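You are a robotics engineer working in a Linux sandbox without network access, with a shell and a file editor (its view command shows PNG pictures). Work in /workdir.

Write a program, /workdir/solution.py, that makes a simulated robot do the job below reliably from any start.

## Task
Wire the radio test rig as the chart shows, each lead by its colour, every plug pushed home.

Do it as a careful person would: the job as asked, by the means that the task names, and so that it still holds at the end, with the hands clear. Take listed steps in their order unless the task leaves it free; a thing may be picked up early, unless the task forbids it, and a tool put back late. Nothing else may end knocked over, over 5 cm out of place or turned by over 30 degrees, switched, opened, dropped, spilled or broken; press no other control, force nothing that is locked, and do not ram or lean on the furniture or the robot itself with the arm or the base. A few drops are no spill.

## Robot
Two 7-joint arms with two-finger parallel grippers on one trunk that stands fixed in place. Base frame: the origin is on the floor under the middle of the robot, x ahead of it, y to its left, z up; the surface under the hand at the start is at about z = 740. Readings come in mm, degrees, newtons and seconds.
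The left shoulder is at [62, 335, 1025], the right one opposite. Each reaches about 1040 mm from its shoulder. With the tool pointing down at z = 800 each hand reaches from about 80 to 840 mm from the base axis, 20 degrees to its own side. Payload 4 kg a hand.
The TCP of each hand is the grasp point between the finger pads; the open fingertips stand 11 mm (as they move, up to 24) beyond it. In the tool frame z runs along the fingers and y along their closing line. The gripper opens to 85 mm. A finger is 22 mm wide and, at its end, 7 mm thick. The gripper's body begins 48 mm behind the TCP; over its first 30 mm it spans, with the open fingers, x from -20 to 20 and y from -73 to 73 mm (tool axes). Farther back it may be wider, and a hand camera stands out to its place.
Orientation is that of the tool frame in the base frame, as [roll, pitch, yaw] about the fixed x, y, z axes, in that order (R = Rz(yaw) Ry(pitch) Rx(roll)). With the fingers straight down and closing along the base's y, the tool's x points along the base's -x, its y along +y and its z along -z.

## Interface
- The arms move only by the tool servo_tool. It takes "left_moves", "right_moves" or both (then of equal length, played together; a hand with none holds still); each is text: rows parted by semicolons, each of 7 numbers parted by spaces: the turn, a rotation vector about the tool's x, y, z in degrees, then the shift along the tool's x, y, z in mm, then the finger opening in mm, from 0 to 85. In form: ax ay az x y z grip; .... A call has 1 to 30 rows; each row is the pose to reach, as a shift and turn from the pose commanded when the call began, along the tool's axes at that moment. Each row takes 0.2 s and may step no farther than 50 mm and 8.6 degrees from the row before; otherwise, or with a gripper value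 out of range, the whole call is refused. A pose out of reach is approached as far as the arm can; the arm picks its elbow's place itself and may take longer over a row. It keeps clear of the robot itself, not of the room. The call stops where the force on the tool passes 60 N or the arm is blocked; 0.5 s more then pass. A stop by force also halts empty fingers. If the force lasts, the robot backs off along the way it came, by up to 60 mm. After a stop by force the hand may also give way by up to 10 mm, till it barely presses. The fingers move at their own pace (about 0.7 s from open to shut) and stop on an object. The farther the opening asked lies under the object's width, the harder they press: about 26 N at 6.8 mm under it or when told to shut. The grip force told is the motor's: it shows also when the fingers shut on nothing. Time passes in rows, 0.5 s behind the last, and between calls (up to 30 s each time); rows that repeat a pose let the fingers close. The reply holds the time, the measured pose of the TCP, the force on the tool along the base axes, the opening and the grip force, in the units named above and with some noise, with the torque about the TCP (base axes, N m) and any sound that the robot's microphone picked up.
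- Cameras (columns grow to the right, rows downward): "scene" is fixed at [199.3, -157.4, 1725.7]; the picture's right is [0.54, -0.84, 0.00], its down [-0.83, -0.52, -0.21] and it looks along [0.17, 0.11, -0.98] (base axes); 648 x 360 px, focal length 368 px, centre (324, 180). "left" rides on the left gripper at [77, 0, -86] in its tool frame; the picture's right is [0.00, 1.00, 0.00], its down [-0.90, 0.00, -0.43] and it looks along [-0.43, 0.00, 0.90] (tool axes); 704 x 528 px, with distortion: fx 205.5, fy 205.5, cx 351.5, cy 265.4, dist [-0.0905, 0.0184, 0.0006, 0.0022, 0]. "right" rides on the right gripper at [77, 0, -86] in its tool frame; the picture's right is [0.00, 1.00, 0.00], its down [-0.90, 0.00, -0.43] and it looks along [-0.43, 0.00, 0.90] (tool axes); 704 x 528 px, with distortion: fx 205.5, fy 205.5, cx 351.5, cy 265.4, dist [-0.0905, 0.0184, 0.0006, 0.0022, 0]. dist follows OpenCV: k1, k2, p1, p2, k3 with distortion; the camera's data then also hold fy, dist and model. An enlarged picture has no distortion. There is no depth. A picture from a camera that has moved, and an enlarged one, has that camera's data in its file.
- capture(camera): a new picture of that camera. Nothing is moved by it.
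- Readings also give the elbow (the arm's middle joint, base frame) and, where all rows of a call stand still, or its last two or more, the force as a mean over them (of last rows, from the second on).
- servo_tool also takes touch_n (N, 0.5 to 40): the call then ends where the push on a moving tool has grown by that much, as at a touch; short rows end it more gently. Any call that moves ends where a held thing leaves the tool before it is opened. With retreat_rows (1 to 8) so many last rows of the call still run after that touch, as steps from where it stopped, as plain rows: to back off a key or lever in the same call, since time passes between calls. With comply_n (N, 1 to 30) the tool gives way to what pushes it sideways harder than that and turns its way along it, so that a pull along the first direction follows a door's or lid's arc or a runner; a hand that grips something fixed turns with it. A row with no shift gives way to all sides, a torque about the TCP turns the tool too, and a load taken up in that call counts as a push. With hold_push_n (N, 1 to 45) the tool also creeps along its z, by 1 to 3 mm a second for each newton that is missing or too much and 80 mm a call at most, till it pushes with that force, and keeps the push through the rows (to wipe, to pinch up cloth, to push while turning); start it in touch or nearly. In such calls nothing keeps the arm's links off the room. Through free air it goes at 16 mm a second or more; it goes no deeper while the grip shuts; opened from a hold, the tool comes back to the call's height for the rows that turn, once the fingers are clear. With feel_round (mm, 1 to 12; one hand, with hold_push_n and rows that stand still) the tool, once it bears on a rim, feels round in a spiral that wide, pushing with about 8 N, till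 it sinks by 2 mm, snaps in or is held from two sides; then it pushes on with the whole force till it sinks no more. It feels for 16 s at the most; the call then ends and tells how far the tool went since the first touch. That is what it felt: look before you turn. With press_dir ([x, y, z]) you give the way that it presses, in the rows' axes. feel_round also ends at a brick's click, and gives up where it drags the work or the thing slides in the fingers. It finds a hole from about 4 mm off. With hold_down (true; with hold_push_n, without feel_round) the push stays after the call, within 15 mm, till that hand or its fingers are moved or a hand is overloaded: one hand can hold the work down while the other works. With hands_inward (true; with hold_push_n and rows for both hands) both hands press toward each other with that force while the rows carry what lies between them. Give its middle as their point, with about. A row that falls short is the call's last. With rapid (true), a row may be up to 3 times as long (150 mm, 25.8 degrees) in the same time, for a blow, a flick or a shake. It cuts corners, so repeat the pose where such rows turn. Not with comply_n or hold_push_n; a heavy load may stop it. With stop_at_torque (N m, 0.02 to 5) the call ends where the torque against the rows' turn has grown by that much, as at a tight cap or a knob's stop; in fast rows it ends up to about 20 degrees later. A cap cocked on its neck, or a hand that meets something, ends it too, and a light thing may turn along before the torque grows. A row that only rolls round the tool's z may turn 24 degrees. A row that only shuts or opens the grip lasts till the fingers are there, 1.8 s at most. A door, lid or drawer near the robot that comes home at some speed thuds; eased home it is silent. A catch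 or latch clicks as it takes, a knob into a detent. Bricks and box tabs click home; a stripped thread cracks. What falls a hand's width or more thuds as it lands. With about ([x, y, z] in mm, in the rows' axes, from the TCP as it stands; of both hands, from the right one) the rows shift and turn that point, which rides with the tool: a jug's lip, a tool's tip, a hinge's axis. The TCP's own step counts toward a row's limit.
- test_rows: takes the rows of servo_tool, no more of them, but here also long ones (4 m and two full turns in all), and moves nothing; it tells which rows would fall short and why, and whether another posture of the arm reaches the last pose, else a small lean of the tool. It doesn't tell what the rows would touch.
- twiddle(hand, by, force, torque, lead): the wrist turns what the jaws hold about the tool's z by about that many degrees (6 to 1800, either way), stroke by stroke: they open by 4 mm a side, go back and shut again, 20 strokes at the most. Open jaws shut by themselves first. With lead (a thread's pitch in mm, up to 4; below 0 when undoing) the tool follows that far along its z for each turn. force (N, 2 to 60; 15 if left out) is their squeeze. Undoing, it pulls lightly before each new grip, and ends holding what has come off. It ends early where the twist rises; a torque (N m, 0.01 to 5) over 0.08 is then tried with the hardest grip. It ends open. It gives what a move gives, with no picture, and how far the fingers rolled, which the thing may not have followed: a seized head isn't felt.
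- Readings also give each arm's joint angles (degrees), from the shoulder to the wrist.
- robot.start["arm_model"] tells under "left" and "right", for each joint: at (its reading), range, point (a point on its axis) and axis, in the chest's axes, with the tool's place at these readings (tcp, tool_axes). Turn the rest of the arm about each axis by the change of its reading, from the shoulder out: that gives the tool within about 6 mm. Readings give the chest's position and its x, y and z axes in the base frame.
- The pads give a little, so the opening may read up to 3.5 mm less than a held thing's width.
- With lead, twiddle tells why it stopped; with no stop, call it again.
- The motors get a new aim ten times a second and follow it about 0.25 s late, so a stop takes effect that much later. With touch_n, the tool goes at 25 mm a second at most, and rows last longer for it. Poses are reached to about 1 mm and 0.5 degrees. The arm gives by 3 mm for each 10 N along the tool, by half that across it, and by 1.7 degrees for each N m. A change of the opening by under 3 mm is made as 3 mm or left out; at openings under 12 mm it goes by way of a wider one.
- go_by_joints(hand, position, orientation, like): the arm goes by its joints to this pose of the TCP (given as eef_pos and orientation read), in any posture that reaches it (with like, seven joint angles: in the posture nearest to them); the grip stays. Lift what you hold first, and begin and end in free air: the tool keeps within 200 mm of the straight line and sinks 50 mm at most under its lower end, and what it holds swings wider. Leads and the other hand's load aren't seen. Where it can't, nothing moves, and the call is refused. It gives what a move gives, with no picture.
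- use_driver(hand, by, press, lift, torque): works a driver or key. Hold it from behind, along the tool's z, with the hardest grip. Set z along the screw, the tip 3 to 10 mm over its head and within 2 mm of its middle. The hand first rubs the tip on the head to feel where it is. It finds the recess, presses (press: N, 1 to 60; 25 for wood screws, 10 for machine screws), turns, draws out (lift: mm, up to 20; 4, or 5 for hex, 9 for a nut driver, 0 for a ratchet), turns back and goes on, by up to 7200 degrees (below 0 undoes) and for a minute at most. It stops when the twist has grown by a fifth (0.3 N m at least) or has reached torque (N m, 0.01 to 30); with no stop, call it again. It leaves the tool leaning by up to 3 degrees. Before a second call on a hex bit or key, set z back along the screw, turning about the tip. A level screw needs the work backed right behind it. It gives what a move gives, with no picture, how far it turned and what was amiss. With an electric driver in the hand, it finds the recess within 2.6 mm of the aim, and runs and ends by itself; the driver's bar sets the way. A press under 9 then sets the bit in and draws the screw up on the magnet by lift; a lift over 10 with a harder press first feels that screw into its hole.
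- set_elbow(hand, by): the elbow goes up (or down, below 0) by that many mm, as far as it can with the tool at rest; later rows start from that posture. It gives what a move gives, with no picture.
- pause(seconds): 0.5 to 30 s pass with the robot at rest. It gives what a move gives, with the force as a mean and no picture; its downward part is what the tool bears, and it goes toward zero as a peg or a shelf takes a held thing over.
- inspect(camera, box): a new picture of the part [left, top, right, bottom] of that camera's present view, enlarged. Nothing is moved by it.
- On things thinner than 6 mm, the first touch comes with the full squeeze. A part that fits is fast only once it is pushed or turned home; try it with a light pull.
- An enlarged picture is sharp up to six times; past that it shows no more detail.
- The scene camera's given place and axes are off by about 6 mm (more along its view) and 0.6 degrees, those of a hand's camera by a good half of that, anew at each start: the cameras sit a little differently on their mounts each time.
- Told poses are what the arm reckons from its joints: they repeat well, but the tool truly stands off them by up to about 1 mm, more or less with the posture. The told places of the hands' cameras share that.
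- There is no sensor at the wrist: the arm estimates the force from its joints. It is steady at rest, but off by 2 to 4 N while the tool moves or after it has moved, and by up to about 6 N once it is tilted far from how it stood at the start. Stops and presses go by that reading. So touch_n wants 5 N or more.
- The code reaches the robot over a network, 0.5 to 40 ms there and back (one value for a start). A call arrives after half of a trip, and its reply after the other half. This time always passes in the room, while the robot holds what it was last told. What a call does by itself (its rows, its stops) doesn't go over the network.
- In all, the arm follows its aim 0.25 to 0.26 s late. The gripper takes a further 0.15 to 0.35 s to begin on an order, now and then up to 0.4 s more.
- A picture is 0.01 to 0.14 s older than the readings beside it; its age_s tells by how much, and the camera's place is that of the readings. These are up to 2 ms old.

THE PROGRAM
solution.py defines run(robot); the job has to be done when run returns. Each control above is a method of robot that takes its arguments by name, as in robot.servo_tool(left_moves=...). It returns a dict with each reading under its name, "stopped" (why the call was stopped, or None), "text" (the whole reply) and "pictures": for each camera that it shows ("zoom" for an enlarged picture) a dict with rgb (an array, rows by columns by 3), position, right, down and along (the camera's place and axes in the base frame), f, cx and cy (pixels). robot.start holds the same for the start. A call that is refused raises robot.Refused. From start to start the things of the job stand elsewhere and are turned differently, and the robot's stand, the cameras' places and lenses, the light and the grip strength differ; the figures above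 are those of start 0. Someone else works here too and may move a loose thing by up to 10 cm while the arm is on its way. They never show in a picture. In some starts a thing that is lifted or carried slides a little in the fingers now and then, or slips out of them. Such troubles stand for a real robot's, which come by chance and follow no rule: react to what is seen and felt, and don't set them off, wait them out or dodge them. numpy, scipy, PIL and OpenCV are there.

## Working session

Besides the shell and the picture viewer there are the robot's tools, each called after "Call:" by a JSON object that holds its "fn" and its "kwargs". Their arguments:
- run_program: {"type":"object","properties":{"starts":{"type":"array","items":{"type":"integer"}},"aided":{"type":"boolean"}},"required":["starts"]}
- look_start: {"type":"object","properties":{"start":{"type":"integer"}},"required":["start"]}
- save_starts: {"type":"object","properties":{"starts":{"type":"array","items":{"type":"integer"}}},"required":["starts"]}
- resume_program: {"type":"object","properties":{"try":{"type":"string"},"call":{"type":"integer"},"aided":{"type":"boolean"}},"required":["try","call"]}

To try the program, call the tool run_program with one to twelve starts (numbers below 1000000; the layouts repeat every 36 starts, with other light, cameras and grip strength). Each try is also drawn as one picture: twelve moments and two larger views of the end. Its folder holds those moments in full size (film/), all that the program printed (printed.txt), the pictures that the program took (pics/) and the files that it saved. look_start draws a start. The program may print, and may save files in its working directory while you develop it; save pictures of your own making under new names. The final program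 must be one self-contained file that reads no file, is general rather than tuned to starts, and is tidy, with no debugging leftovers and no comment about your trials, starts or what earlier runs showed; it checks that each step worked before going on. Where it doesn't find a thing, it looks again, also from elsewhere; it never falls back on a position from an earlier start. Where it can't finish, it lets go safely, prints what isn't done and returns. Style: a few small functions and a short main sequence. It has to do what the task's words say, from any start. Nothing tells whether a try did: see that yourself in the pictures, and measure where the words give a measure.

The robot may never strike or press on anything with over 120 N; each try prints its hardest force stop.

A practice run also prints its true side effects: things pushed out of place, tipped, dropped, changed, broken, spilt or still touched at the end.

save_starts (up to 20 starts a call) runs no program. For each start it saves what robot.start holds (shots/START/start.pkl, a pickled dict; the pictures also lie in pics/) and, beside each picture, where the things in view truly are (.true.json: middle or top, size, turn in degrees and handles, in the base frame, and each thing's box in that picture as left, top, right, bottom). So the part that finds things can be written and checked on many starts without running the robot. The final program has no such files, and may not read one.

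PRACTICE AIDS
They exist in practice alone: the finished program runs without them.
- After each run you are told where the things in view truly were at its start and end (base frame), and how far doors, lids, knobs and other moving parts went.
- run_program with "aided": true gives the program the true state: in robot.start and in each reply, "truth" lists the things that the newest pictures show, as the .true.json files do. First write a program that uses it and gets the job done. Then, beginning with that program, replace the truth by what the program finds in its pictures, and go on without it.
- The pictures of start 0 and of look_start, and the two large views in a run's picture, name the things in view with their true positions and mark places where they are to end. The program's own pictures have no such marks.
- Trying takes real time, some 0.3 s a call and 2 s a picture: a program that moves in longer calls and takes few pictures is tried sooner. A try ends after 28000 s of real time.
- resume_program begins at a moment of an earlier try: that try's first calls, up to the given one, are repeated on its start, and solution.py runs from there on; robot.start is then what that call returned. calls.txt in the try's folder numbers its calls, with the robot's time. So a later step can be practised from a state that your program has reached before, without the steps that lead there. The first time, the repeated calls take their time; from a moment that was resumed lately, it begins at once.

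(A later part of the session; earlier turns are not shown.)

View /workdir/start0/pics/000_scene.png

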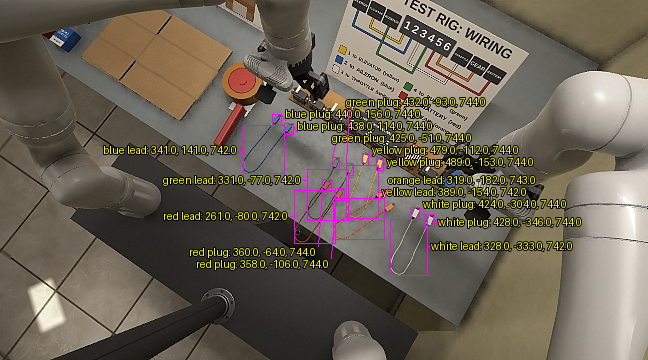

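Call:
{"fn": "run_program", "kwargs": {"starts": [43201,43240,43279,43318,43357,43396,43435,43474,43513,43552,43591,43630]}}

```text
start 43201: the program ran to its end; ended at 518 s after 376 calls; force stops 0; side effects: none; picture: runs/036_start43201/film.png
truly, at the start (base frame, mm): yellow lead middle [469.0, -91.0, 742.0]; yellow plug middle [567.0, -73.0, 744.0], turned -91.0 degrees; yellow plug middle [566.0, -115.0, 744.0], turned -91.0 degrees; blue lead middle [410.0, 146.0, 742.0]; blue plug middle [503.0, 183.0, 744.0], turned -81.0 degrees; blue plug middle [510.0, 141.0, 744.0], turned -81.0 degrees; white lead middle [394.0, -247.0, 742.0]; white plug middle [494.0, -234.0, 744.0], turned -95.0 degrees; white plug middle [490.0, -276.0, 744.0], turned -95.0 degrees; green lead middle [417.0, -36.0, 742.0]; green plug middle [503.0, 15.0, 744.0], turned -72.0 degrees; green plug middle [517.0, -25.0, 744.0], turned -72.0 degrees; red lead middle [454.0, 90.0, 742.0]; red plug middle [552.0, 110.0, 744.0], turned -91.0 degrees; red plug middle [551.0, 68.0, 744.0], turned -91.0 degrees; orange lead middle [382.0, -168.0, 742.0]
truly, at the end (base frame, mm): yellow lead middle [524.0, 69.0, 754.0]; yellow plug middle [608.0, 17.0, 767.0], turned -90.0 degrees; yellow plug middle [608.0, 125.0, 767.0], turned -90.0 degrees; blue lead middle [523.0, 85.0, 755.0]; blue plug middle [608.0, 180.0, 767.0], turned -90.0 degrees; blue plug middle [608.0, -10.0, 767.0], turned -90.0 degrees; white lead middle [527.0, -103.0, 754.0]; white plug middle [608.0, -170.0, 767.0], turned -90.0 degrees; white plug middle [608.0, -36.0, 767.0], turned -90.0 degrees; green lead middle [516.0, 3.0, 751.0]; green plug middle [608.0, 70.0, 767.0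], turned -90.0 degrees; green plug middle [608.0, -64.0, 767.0], turned -91.0 degrees; red lead middle [537.0, -185.0, 759.0]; red plug middle [608.0, -280.0, 767.0], turned -90.0 degrees; red plug middle [608.0, -90.0, 767.0], turned -90.0 degrees; orange lead middle [514.0, -170.0, 752.0]
All twelve plugs are home.

start 43240: the program ran to its end; ended at 551 s after 401 calls; force stops 0; side effects: none; picture: runs/036_start43240/film.png
truly, at the start (base frame, mm): yellow lead middle [442.0, -95.0, 742.0]; yellow plug middle [543.0, -80.0, 744.0], turned -93.0 degrees; yellow plug middle [537.0, -122.0, 744.0], turned -93.0 degrees; blue lead middle [346.0, 91.0, 743.0]; blue plug middle [412.0, 167.0, 744.0], turned -52.0 degrees; blue plug middle [431.0, 140.0, 745.0], turned -53.0 degrees; white lead middle [410.0, -261.0, 742.0]; white plug middle [507.0, -237.0, 744.0], turned -88.0 degrees; white plug middle [509.0, -279.0, 744.0], turned -88.0 degrees; green lead middle [382.0, -27.0, 742.0]; green plug middle [471.0, 19.0, 744.0], turned -74.0 degrees; green plug middle [482.0, -21.0, 744.0], turned -74.0 degrees; red lead middle [424.0, 75.0, 742.0]; red plug middle [523.0, 91.0, 744.0], turned -93.0 degrees; red plug middle [521.0, 49.0, 744.0], turned -94.0 degrees; orange lead middle [360.0, -130.0, 743.0]
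truly, at the end (base frame, mm): yellow lead middle [474.0, 70.0, 755.0]; yellow plug middle [558.0, 18.0, 767.0], turned -90.0 degrees; yellow plug middle [558.0, 125.0, 767.0], turned -90.0 degrees; blue lead middle [473.0, 86.0, 753.0]; blue plug middle [558.0, 180.0, 767.0], turned -90.0 degrees; blue plug middle [558.0, -9.0, 767.0], turned -90.0 degrees; white lead middle [477.0, -103.0, 754.0]; white plug middle [558.0, -170.0, 767.0], turned -90.0 degrees; white plug middle [558.0, -36.0, 767.0], turned -90.0 degrees; green lead middle [466.0, 2.0, 751.0]; green plug middle [558.0, 70.0, 767.0], turned -90.0 degrees; green plug middle [558.0, -63.0, 767.0], turned -90.0 degrees; red lead middle [488.0, -184.0, 760.0]; red plug middle [558.0, -280.0, 767.0], turned -90.0 degrees; red plug middle [558.0, -90.0, 767.0], turned -90.0 degrees; orange lead middle [475.0, -170.0, 751.0]
All twelve plugs are home.

start 43279: the program ran to its end; ended at 512 s after 370 calls; force stops 0; side effects: none; picture: runs/036_start43279/film.png
truly, at the start (base frame, mm): yellow lead middle [376.0, -96.0, 742.0]; yellow plug middle [474.0, -78.0, 744.0], turned -91.0 degrees; yellow plug middle [473.0, -120.0, 744.0], turned -91.0 degrees; blue lead middle [321.0, 187.0, 742.0]; blue plug middle [421.0, 179.0, 744.0], turned -107.0 degrees; blue plug middle [409.0, 139.0, 744.0], turned -107.0 degrees; white lead middle [310.0, -256.0, 742.0]; white plug middle [409.0, -273.0, 744.0], turned -112.0 degrees; white plug middle [393.0, -312.0, 744.0], turned -112.0 degrees; green lead middle [311.0, -69.0, 743.0]; green plug middle [409.0, -51.0, 744.0], turned -92.0 degrees; green plug middle [408.0, -93.0, 744.0], turned -92.0 degrees; red lead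 middle [327.0, 83.0, 742.0]; red plug middle [428.0, 88.0, 744.0], turned -100.0 degrees; red plug middle [421.0, 46.0, 744.0], turned -100.0 degrees; orange lead middle [380.0, -213.0, 742.0]
truly, at the end (base frame, mm): yellow lead middle [424.0, 70.0, 754.0]; yellow plug middle [508.0, 18.0, 767.0], turned -90.0 degrees; yellow plug middle [508.0, 125.0, 767.0], turned -90.0 degrees; blue lead middle [423.0, 86.0, 753.0]; blue plug middle [508.0, 180.0, 767.0], turned -90.0 degrees; blue plug middle [508.0, -9.0, 767.0], turned -91.0 degrees; white lead middle [427.0, -103.0, 755.0]; white plug middle [508.0, -170.0, 767.0], turned -90.0 degrees; white plug middle [508.0, -36.0, 767.0], turned -90.0 degrees; green lead middle [427.0, 4.0, 752.0]; green plug middle [508.0, -63.0, 767.0], turned -92.0 degrees; green plug middle [508.0, 70.0, 767.0], turned -90.0 degrees; red lead middle [438.0, -184.0, 758.0]; red plug middle [508.0, -280.0, 767.0], turned -90.0 degrees; red plug middle [508.0, -90.0, 767.0], turned -90.0 degrees; orange lead middle [414.0, -172.0, 752.0]
All twelve plugs are home.

start 43318: the program ran to its end; ended at 697 s after 504 calls; force stops 0; side effects: none; picture: runs/036_start43318/film.png
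truly, at the start (base frame, mm): yellow lead middle [518.0, -75.0, 742.0]; yellow plug middle [618.0, -80.0, 744.0], turned -105.0 degrees; yellow plug middle [607.0, -121.0, 744.0], turned -105.0 degrees; blue lead middle [536.0, 182.0, 742.0]; blue plug middle [635.0, 193.0, 744.0], turned -96.0 degrees; blue plug middle [631.0, 152.0, 744.0], turned -96.0 degrees; white lead middle [512.0, -339.0, 742.0]; white plug middle [577.0, -263.0, 744.0], turned -53.0 degrees; white plug middle [603.0, -297.0, 744.0], turned -53.0 degrees; green lead middle [590.0, -35.0, 742.0]; green plug middle [680.0, -5.0, 744.0], turned -71.0 degrees; green plug middle [693.0, -44.0, 744.0], turned -71.0 degrees; red lead middle [585.0, 157.0, 742.0]; red plug middle [686.0, 160.0, 744.0], turned -102.0 degrees; red plug middle [677.0, 119.0, 744.0], turned -102.0 degrees; orange lead middle [555.0, -149.0, 742.0]
truly, at the end (base frame, mm): yellow lead middle [623.0, 58.0, 755.0]; yellow plug middle [708.0, 18.0, 767.0], turned -90.0 degrees; yellow plug middle [707.0, 125.0, 767.0], turned -86.0 degrees; blue lead middle [623.0, 85.0, 755.0]; blue plug middle [708.0, 180.0, 767.0], turned -90.0 degrees; blue plug middle [708.0, -9.0, 767.0], turned -90.0 degrees; white lead middle [647.0, -73.0, 756.0]; white plug middle [708.0, -170.0, 767.0], turned -90.0 degrees; white plug middle [708.0, -36.0, 767.0], turned -90.0 degrees; green lead middle [620.0, 22.0, 752.0]; green plug middle [708.0, 70.0, 767.0], turned -90.0 degrees; green plug middle [708.0, -63.0, 767.0], turned -90.0 degrees; red lead middle [638.0, -203.0, 765.0]; red plug middle [708.0, -280.0, 767.0], turned -90.0 degrees; red plug middle [708.0, -90.0, 767.0], turned -90.0 degrees; orange lead middle [615.0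, -171.0, 751.0]
All twelve plugs are home.

start 43357: the program ran to its end; ended at 790 s after 572 calls; force stops 0; side effects: none; picture: runs/036_start43357/film.png
truly, at the start (base frame, mm): yellow lead middle [380.0, -70.0, 742.0]; yellow plug middle [479.0, -81.0, 744.0], turned -108.0 degrees; yellow plug middle [466.0, -121.0, 744.0], turned -108.0 degrees; blue lead middle [343.0, 134.0, 742.0]; blue plug middle [426.0, 192.0, 744.0], turned -66.0 degrees; blue plug middle [439.0, 154.0, 744.0], turned -68.0 degrees; white lead middle [260.0, -222.0, 742.0]; white plug middle [352.0, -182.0, 744.0], turned -79.0 degrees; white plug middle [360.0, -224.0, 744.0], turned -79.0 degrees; green lead middle [393.0, 5.0, 742.0]; green plug middle [492.0, 18.0, 744.0], turned -94.0 degrees; green plug middle [489.0, -23.0, 744.0], turned -94.0 degrees; red lead middle [308.0, 61.0, 742.0]; red plug middle [402.0, 90.0, 744.0], turned -76.0 degrees; red plug middle [405.0, 76.0, 744.0], turned -75.0 degrees; orange lead middle [350.0, -163.0, 743.0]
truly, at the end (base frame, mm): yellow lead middle [423.0, 72.0, 757.0]; yellow plug middle [508.0, 18.0, 767.0], turned -90.0 degrees; yellow plug middle [508.0, 125.0, 767.0], turned -90.0 degrees; blue lead middle [437.0, 84.0, 757.0]; blue plug middle [508.0, -9.0, 767.0], turned -90.0 degrees; blue plug middle [508.0, 180.0, 767.0], turned -90.0 degrees; white lead middle [466.0, -65.0, 761.0]; white plug middle [508.0, -170.0, 767.0], turned -90.0 degrees; white plug middle [508.0, -36.0, 767.0], turned -90.0 degrees; green lead middle [416.0, 4.0, 753.0]; green plug middle [508.0, 70.0, 767.0], turned -90.0 degrees; green plug middle [508.0, -63.0, 767.0], turned -90.0 degrees; red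 lead middle [437.0, -185.0, 758.0]; red plug middle [508.0, -280.0, 767.0], turned -90.0 degrees; red plug middle [508.0, -90.0, 767.0], turned -90.0 degrees; orange lead middle [415.0, -167.0, 753.0]
All twelve plugs are home.

start 43396: the program ran to its end; ended at 666 s after 475 calls; force stops 0; side effects: none; picture: runs/036_start43396/film.png
truly, at the start (base frame, mm): yellow lead middle [344.0, -163.0, 742.0]; yellow plug middle [430.0, -113.0, 744.0], turned -71.0 degrees; yellow plug middle [444.0, -152.0, 744.0], turned -71.0 degrees; blue lead middle [297.0, 44.0, 742.0]; blue plug middle [373.0, 110.0, 744.0], turned -61.0 degrees; blue plug middle [393.0, 73.0, 744.0], turned -61.0 degrees; white lead middle [303.0, -287.0, 742.0]; white plug middle [398.0, -317.0, 744.0], turned -119.0 degrees; white plug middle [378.0, -353.0, 744.0], turned -119.0 degrees; green lead middle [323.0, -77.0, 742.0]; green plug middle [412.0, -31.0, 744.0], turned -75.0 degrees; green plug middle [424.0, -72.0, 744.0], turned -75.0 degrees; red lead middle [374.0, 15.0, 742.0]; red plug middle [470.0, 45.0, 744.0], turned -85.0 degrees; red plug middle [474.0, 3.0, 744.0], turned -85.0 degrees; orange lead middle [393.0, -251.0, 742.0]
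truly, at the end (base frame, mm): yellow lead middle [424.0, 20.0, 755.0]; yellow plug middle [508.0, -33.0, 767.0], turned -90.0 degrees; yellow plug middle [508.0, 75.0, 767.0], turned -90.0 degrees; blue lead middle [423.0, 36.0, 754.0]; blue plug middle [508.0, 130.0, 767.0], turned -90.0 degrees; blue plug middle [508.0, -60.0, 767.0], turned -90.0 degrees; white lead middle [426.0, -153.0, 756.0]; white plug middle [508.0, -220.0, 767.0], turned -90.0 degrees; white plug middle [508.0, -86.0, 767.0], turned -90.0 degrees; green lead middle [416.0, -48.0, 752.0]; green plug middle [508.0, 20.0, 767.0], turned -90.0 degrees; green plug middle [508.0, -114.0, 767.0], turned -90.0 degrees; red lead middle [436.0, -236.0, 758.0]; red plug middle [508.0, -330.0, 767.0], turned -90.0 degrees; red plug middle [508.0, -141.0, 767.0], turned -87.0 degrees; orange lead middle [414.0, -221.0, 753.0]
All twelve plugs are home.

start 43435: the program ran to its end; ended at 497 s after 363 calls; force stops 0; side effects: none; picture: runs/036_start43435/film.png
truly, at the start (base frame, mm): yellow lead middle [413.0, -106.0, 742.0]; yellow plug middle [509.0, -78.0, 744.0], turned -85.0 degrees; yellow plug middle [512.0, -120.0, 744.0], turned -85.0 degrees; blue lead middle [439.0, 143.0, 742.0]; blue plug middle [515.0, 210.0, 744.0], turned -60.0 degrees; blue plug middle [535.0, 173.0, 744.0], turned -61.0 degrees; white lead middle [340.0, -251.0, 740.0]; white plug middle [436.0, -220.0, 744.0], turned -84.0 degrees; white plug middle [440.0, -262.0, 744.0], turned -84.0 degrees; green lead middle [456.0, 7.0, 742.0]; green plug middle [556.0, 13.0, 744.0], turned -99.0 degrees; green plug middle [550.0, -29.0, 744.0], turned -99.0 degrees; red lead middle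 [470.0, 92.0, 743.0]; red plug middle [567.0, 117.0, 744.0], turned -84.0 degrees; red plug middle [569.0, 75.0, 744.0], turned -85.0 degrees; orange lead middle [416.0, -187.0, 742.0]
truly, at the end (base frame, mm): yellow lead middle [524.0, 75.0, 762.0]; yellow plug middle [608.0, 18.0, 767.0], turned -90.0 degrees; yellow plug middle [608.0, 125.0, 767.0], turned -90.0 degrees; blue lead middle [536.0, 85.0, 756.0]; blue plug middle [608.0, -9.0, 767.0], turned -90.0 degrees; blue plug middle [608.0, 180.0, 767.0], turned -90.0 degrees; white lead middle [527.0, -103.0, 755.0]; white plug middle [608.0, -170.0, 767.0], turned -90.0 degrees; white plug middle [608.0, -36.0, 767.0], turned -90.0 degrees; green lead middle [516.0, 3.0, 752.0]; green plug middle [608.0, 70.0, 767.0], turned -90.0 degrees; green plug middle [608.0, -64.0, 767.0], turned -90.0 degrees; red lead middle [537.0, -185.0, 758.0]; red plug middle [608.0, -280.0, 767.0], turned -90.0 degrees; red plug middle [608.0, -90.0, 767.0], turned -90.0 degrees; orange lead middle [514.0, -165.0, 752.0]
All twelve plugs are home.

start 43474: the program ran to its end; ended at 570 s after 411 calls; force stops 0; side effects: none; picture: runs/036_start43474/film.png
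truly, at the start (base frame, mm): yellow lead middle [355.0, -131.0, 742.0]; yellow plug middle [430.0, -65.0, 744.0], turned -61.0 degrees; yellow plug middle [450.0, -102.0, 744.0], turned -61.0 degrees; blue lead middle [339.0, 197.0, 742.0]; blue plug middle [439.0, 196.0, 744.0], turned -103.0 degrees; blue plug middle [430.0, 155.0, 744.0], turned -103.0 degrees; white lead middle [242.0, -221.0, 741.0]; white plug middle [334.0, -184.0, 745.0], turned -80.0 degrees; white plug middle [342.0, -225.0, 744.0], turned -80.0 degrees; green lead middle [334.0, -33.0, 742.0]; green plug middle [421.0, 17.0, 744.0], turned -72.0 degrees; green plug middle [434.0, -23.0, 744.0], turned -72.0 degrees; red lead middle [414.0, 41.0, 742.0]; red plug middle [481.0, 10.0, 744.0], turned -89.0 degrees; red plug middle [481.0, -32.0, 744.0], turned -89.0 degrees; orange lead middle [317.0, -180.0, 760.0]
truly, at the end (base frame, mm): yellow lead middle [424.0, 68.0, 754.0]; yellow plug middle [508.0, 18.0, 767.0], turned -90.0 degrees; yellow plug middle [508.0, 125.0, 767.0], turned -90.0 degrees; blue lead middle [423.0, 86.0, 755.0]; blue plug middle [508.0, 180.0, 767.0], turned -90.0 degrees; blue plug middle [508.0, -9.0, 767.0], turned -90.0 degrees; white lead middle [427.0, -103.0, 756.0]; white plug middle [508.0, -170.0, 767.0], turned -90.0 degrees; white plug middle [508.0, -36.0, 767.0], turned -90.0 degrees; green lead middle [416.0, 6.0, 751.0]; green plug middle [508.0, 70.0, 767.0], turned -90.0 degrees; green plug middle [508.0, -64.0, 767.0], turned -90.0 degrees; red lead middle [447.0, -195.0, 766.0]; red plug middle [508.0, -280.0, 767.0], turned -90.0 degrees; red plug middle [508.0, -90.0, 767.0], turned -90.0 degrees; orange lead middle [428.0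, -187.0, 763.0]
All twelve plugs are home.

start 43513: the program ran to its end; ended at 559 s after 411 calls; force stops 0; side effects: none; picture: runs/036_start43513/film.png
truly, at the start (base frame, mm): yellow lead middle [365.0, -89.0, 742.0]; yellow plug middle [465.0, -83.0, 744.0], turned -99.0 degrees; yellow plug middle [459.0, -125.0, 744.0], turned -99.0 degrees; blue lead middle [376.0, 167.0, 742.0]; blue plug middle [469.0, 202.0, 744.0], turned -83.0 degrees; blue plug middle [477.0, 160.0, 744.0], turned -82.0 degrees; white lead middle [309.0, -225.0, 742.0]; white plug middle [406.0, -252.0, 744.0], turned -117.0 degrees; white plug middle [386.0, -289.0, 744.0], turned -117.0 degrees; green lead middle [321.0, 14.0, 742.0]; green plug middle [418.0, -12.0, 744.0], turned -117.0 degrees; green plug middle [399.0, -49.0, 744.0], turned -117.0 degrees; red lead middle [338.0, 146.0, 743.0]; red plug middle [432.0, 111.0, 745.0], turned -122.0 degrees; red plug middle [410.0, 76.0, 744.0], turned -123.0 degrees; orange lead middle [375.0, -269.0, 744.0]
truly, at the end (base frame, mm): yellow lead middle [423.0, 70.0, 754.0]; yellow plug middle [508.0, 18.0, 767.0], turned -90.0 degrees; yellow plug middle [508.0, 125.0, 767.0], turned -90.0 degrees; blue lead middle [423.0, 85.0, 756.0]; blue plug middle [508.0, 180.0, 767.0], turned -90.0 degrees; blue plug middle [508.0, -10.0, 767.0], turned -90.0 degrees; white lead middle [426.0, -103.0, 755.0]; white plug middle [508.0, -170.0, 767.0], turned -90.0 degrees; white plug middle [508.0, -36.0, 767.0], turned -90.0 degrees; green lead middle [416.0, 3.0, 751.0]; green plug middle [508.0, 70.0, 767.0], turned -90.0 degrees; green plug middle [508.0, -63.0, 767.0], turned -91.0 degrees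; red lead middle [436.0, -185.0, 761.0]; red plug middle [508.0, -280.0, 767.0], turned -90.0 degrees; red plug middle [508.0, -90.0, 767.0], turned -90.0 degrees; orange lead middle [414.0, -176.0, 753.0]
All twelve plugs are home.

start 43552: the program ran to its end; ended at 580 s after 410 calls; force stops 0; side effects: none; picture: runs/036_start43552/film.png
truly, at the start (base frame, mm): yellow lead middle [301.0, -171.0, 742.0]; yellow plug middle [400.0, -157.0, 744.0], turned -94.0 degrees; yellow plug middle [397.0, -199.0, 744.0], turned -94.0 degrees; blue lead middle [309.0, 99.0, 742.0]; blue plug middle [408.0, 112.0, 744.0], turned -95.0 degrees; blue plug middle [405.0, 70.0, 744.0], turned -95.0 degrees; white lead middle [337.0, -410.0, 742.0]; white plug middle [433.0, -384.0, 744.0], turned -87.0 degrees; white plug middle [436.0, -425.0, 744.0], turned -87.0 degrees; green lead middle [275.0, -111.0, 743.0]; green plug middle [371.0, -81.0, 744.0], turned -85.0 degrees; green plug middle [374.0, -123.0, 744.0], turned -84.0 degrees; red lead middle [331.0, -86.0, 742.0]; red plug middle [426.0, -53.0, 744.0], turned -83.0 degrees; red plug middle [431.0, -95.0, 744.0], turned -83.0 degrees; orange lead middle [321.0, -283.0, 742.0]
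truly, at the end (base frame, mm): yellow lead middle [374.0, -30.0, 756.0]; yellow plug middle [458.0, -82.0, 767.0], turned -90.0 degrees; yellow plug middle [458.0, 25.0, 767.0], turned -90.0 degrees; blue lead middle [388.0, -14.0, 755.0]; blue plug middle [458.0, -109.0, 767.0], turned -90.0 degrees; blue plug middle [458.0, 80.0, 767.0], turned -90.0 degrees; white lead middle [377.0, -203.0, 755.0]; white plug middle [458.0, -270.0, 767.0], turned -90.0 degrees; white plug middle [458.0, -136.0, 767.0], turned -90.0 degrees; green lead middle [367.0, -88.0, 751.0]; green plug middle [458.0, -30.0, 767.0], turned -90.0 degrees; green plug middle [458.0, -163.0, 767.0], turned -90.0 degrees; red lead middle [389.0, -286.0, 760.0]; red plug middle [458.0, -380.0, 767.0], turned -90.0 degrees; red plug middle [458.0, -190.0, 767.0], turned -90.0 degrees; orange lead middle [364.0, -270.0, 752.0]
All twelve plugs are home.

start 43591: the program ran to its end; ended at 941 s after 700 calls; force stops 0; side effects: none; picture: runs/036_start43591/film.png
truly, at the start (base frame, mm): yellow lead middle [257.0, -71.0, 742.0]; yellow plug middle [357.0, -73.0, 744.0], turned -103.0 degrees; yellow plug middle [348.0, -114.0, 744.0], turned -103.0 degrees; blue lead middle [335.0, 187.0, 742.0]; blue plug middle [435.0, 192.0, 744.0], turned -99.0 degrees; blue plug middle [429.0, 151.0, 744.0], turned -99.0 degrees; white lead middle [340.0, -211.0, 743.0]; white plug middle [431.0, -252.0, 744.0], turned -126.0 degrees; white plug middle [406.0, -286.0, 744.0], turned -126.0 degrees; green lead middle [322.0, -25.0, 742.0]; green plug middle [405.0, 17.0, 744.0], turned -61.0 degrees; green plug middle [425.0, -20.0, 744.0], turned -61.0 degrees; red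 lead middle [267.0, 151.0, 742.0]; red plug middle [359.0, 111.0, 744.0], turned -126.0 degrees; red plug middle [334.0, 77.0, 744.0], turned -126.0 degrees; orange lead middle [335.0, -222.0, 743.0]
truly, at the end (base frame, mm): yellow lead middle [373.0, 70.0, 754.0]; yellow plug middle [458.0, 18.0, 767.0], turned -90.0 degrees; yellow plug middle [458.0, 125.0, 767.0], turned -90.0 degrees; blue lead middle [373.0, 86.0, 755.0]; blue plug middle [458.0, 180.0, 767.0], turned -90.0 degrees; blue plug middle [458.0, -10.0, 767.0], turned -90.0 degrees; white lead middle [366.0, -103.0, 753.0]; white plug middle [458.0, -36.0, 767.0], turned -90.0 degrees; white plug middle [458.0, -170.0, 767.0], turned -90.0 degrees; green lead middle [367.0, 13.0, 752.0]; green plug middle [458.0, 70.0, 767.0], turned -90.0 degrees; green plug middle [458.0, -64.0, 767.0], turned -90.0 degrees; red lead middle [387.0, -185.0, 759.0]; red plug middle [458.0, -280.0, 767.0], turned -90.0 degrees; red plug middle [458.0, -90.0, 767.0], turned -90.0 degrees; orange lead middle [366.0, -162.0, 754.0]
All twelve plugs are home.

start 43630: the program ran to its end; ended at 486 s after 359 calls; force stops 0; side effects: none; picture: runs/036_start43630/film.png
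truly, at the start (base frame, mm): yellow lead middle [392.0, -119.0, 742.0]; yellow plug middle [491.0, -112.0, 744.0], turned -98.0 degrees; yellow plug middle [486.0, -154.0, 744.0], turned -98.0 degrees; blue lead middle [381.0, 197.0, 742.0]; blue plug middle [475.0, 161.0, 744.0], turned -123.0 degrees; blue plug middle [452.0, 126.0, 744.0], turned -123.0 degrees; white lead middle [379.0, -356.0, 742.0]; white plug middle [453.0, -288.0, 744.0], turned -59.0 degrees; white plug middle [474.0, -324.0, 744.0], turned -59.0 degrees; green lead middle [338.0, -52.0, 742.0]; green plug middle [438.0, -54.0, 744.0], turned -103.0 degrees; green plug middle [429.0, -95.0, 744.0], turned -103.0 degrees; red lead middle [310.0, 40.0, 742.0]; red plug middle [410.0, 30.0, 744.0], turned -108.0 degrees; red plug middle [397.0, -10.0, 744.0], turned -108.0 degrees; orange lead middle [314.0, -218.0, 742.0]
truly, at the end (base frame, mm): yellow lead middle [424.0, 19.0, 753.0]; yellow plug middle [508.0, -33.0, 767.0], turned -90.0 degrees; yellow plug middle [508.0, 75.0, 767.0], turned -90.0 degrees; blue lead middle [436.0, 36.0, 758.0]; blue plug middle [508.0, -60.0, 767.0], turned -90.0 degrees; blue plug middle [508.0, 130.0, 767.0], turned -90.0 degrees; white lead middle [427.0, -153.0, 755.0]; white plug middle [508.0, -220.0, 767.0], turned -90.0 degrees; white plug middle [508.0, -86.0, 767.0], turned -90.0 degrees; green lead middle [416.0, -47.0, 752.0]; green plug middle [508.0, 20.0, 767.0], turned -90.0 degrees; green plug middle [508.0, -114.0, 767.0], turned -91.0 degrees; red lead middle [437.0, -235.0, 760.0]; red plug middle [508.0, -330.0, 767.0], turned -90.0 degrees; red plug middle [508.0, -140.0, 767.0], turned -90.0 degrees; orange lead middle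 [414.0, -221.0, 753.0]
All twelve plugs are home.
```

```bash
cd /workdir && ls runs/036_start43318/film | head -20 && cat > endm.py <<'E'
import sys,glob,json
from PIL import Image, ImageDraw
ds=sorted(glob.glob(f'runs/{sys.argv[1]}_*'))
W,H=330,120
M=Image.new('RGB',(6*W,H*((len(ds)+1)//2)))
for i,d in enumerate(ds):
    z=sorted(glob.glob(d+'/pics/*_zoom.png'),key=lambda p:int(p.split('/')[-1].split('_')[0]))[-3:]
    for k,p in enumerate(z):
        im=Image.open(p).convert('RGB'); w,h=im.size
        im=im.crop((0,int(h*0.2),w,int(h*0.2+w*H/W))).resize((W,H),Image.LANCZOS)
        M.paste(im,((i%2*3+k)*W,i//2*H))
    ImageDraw.Draw(M).text((i%2*3*W+3,i//2*H+H-14),d.split('start')[1],fill='yellow')
M.save('v/a.png')
E
python3 endm.py 036
```

```text
00_0s.png
01_36s.png
02_62s.png
03_102s.png
04_133s.png
05_168s.png
06_212s.png
07_271s.png
08_338s.png
09_474s.png
10_588s.png
11_697s.png
```

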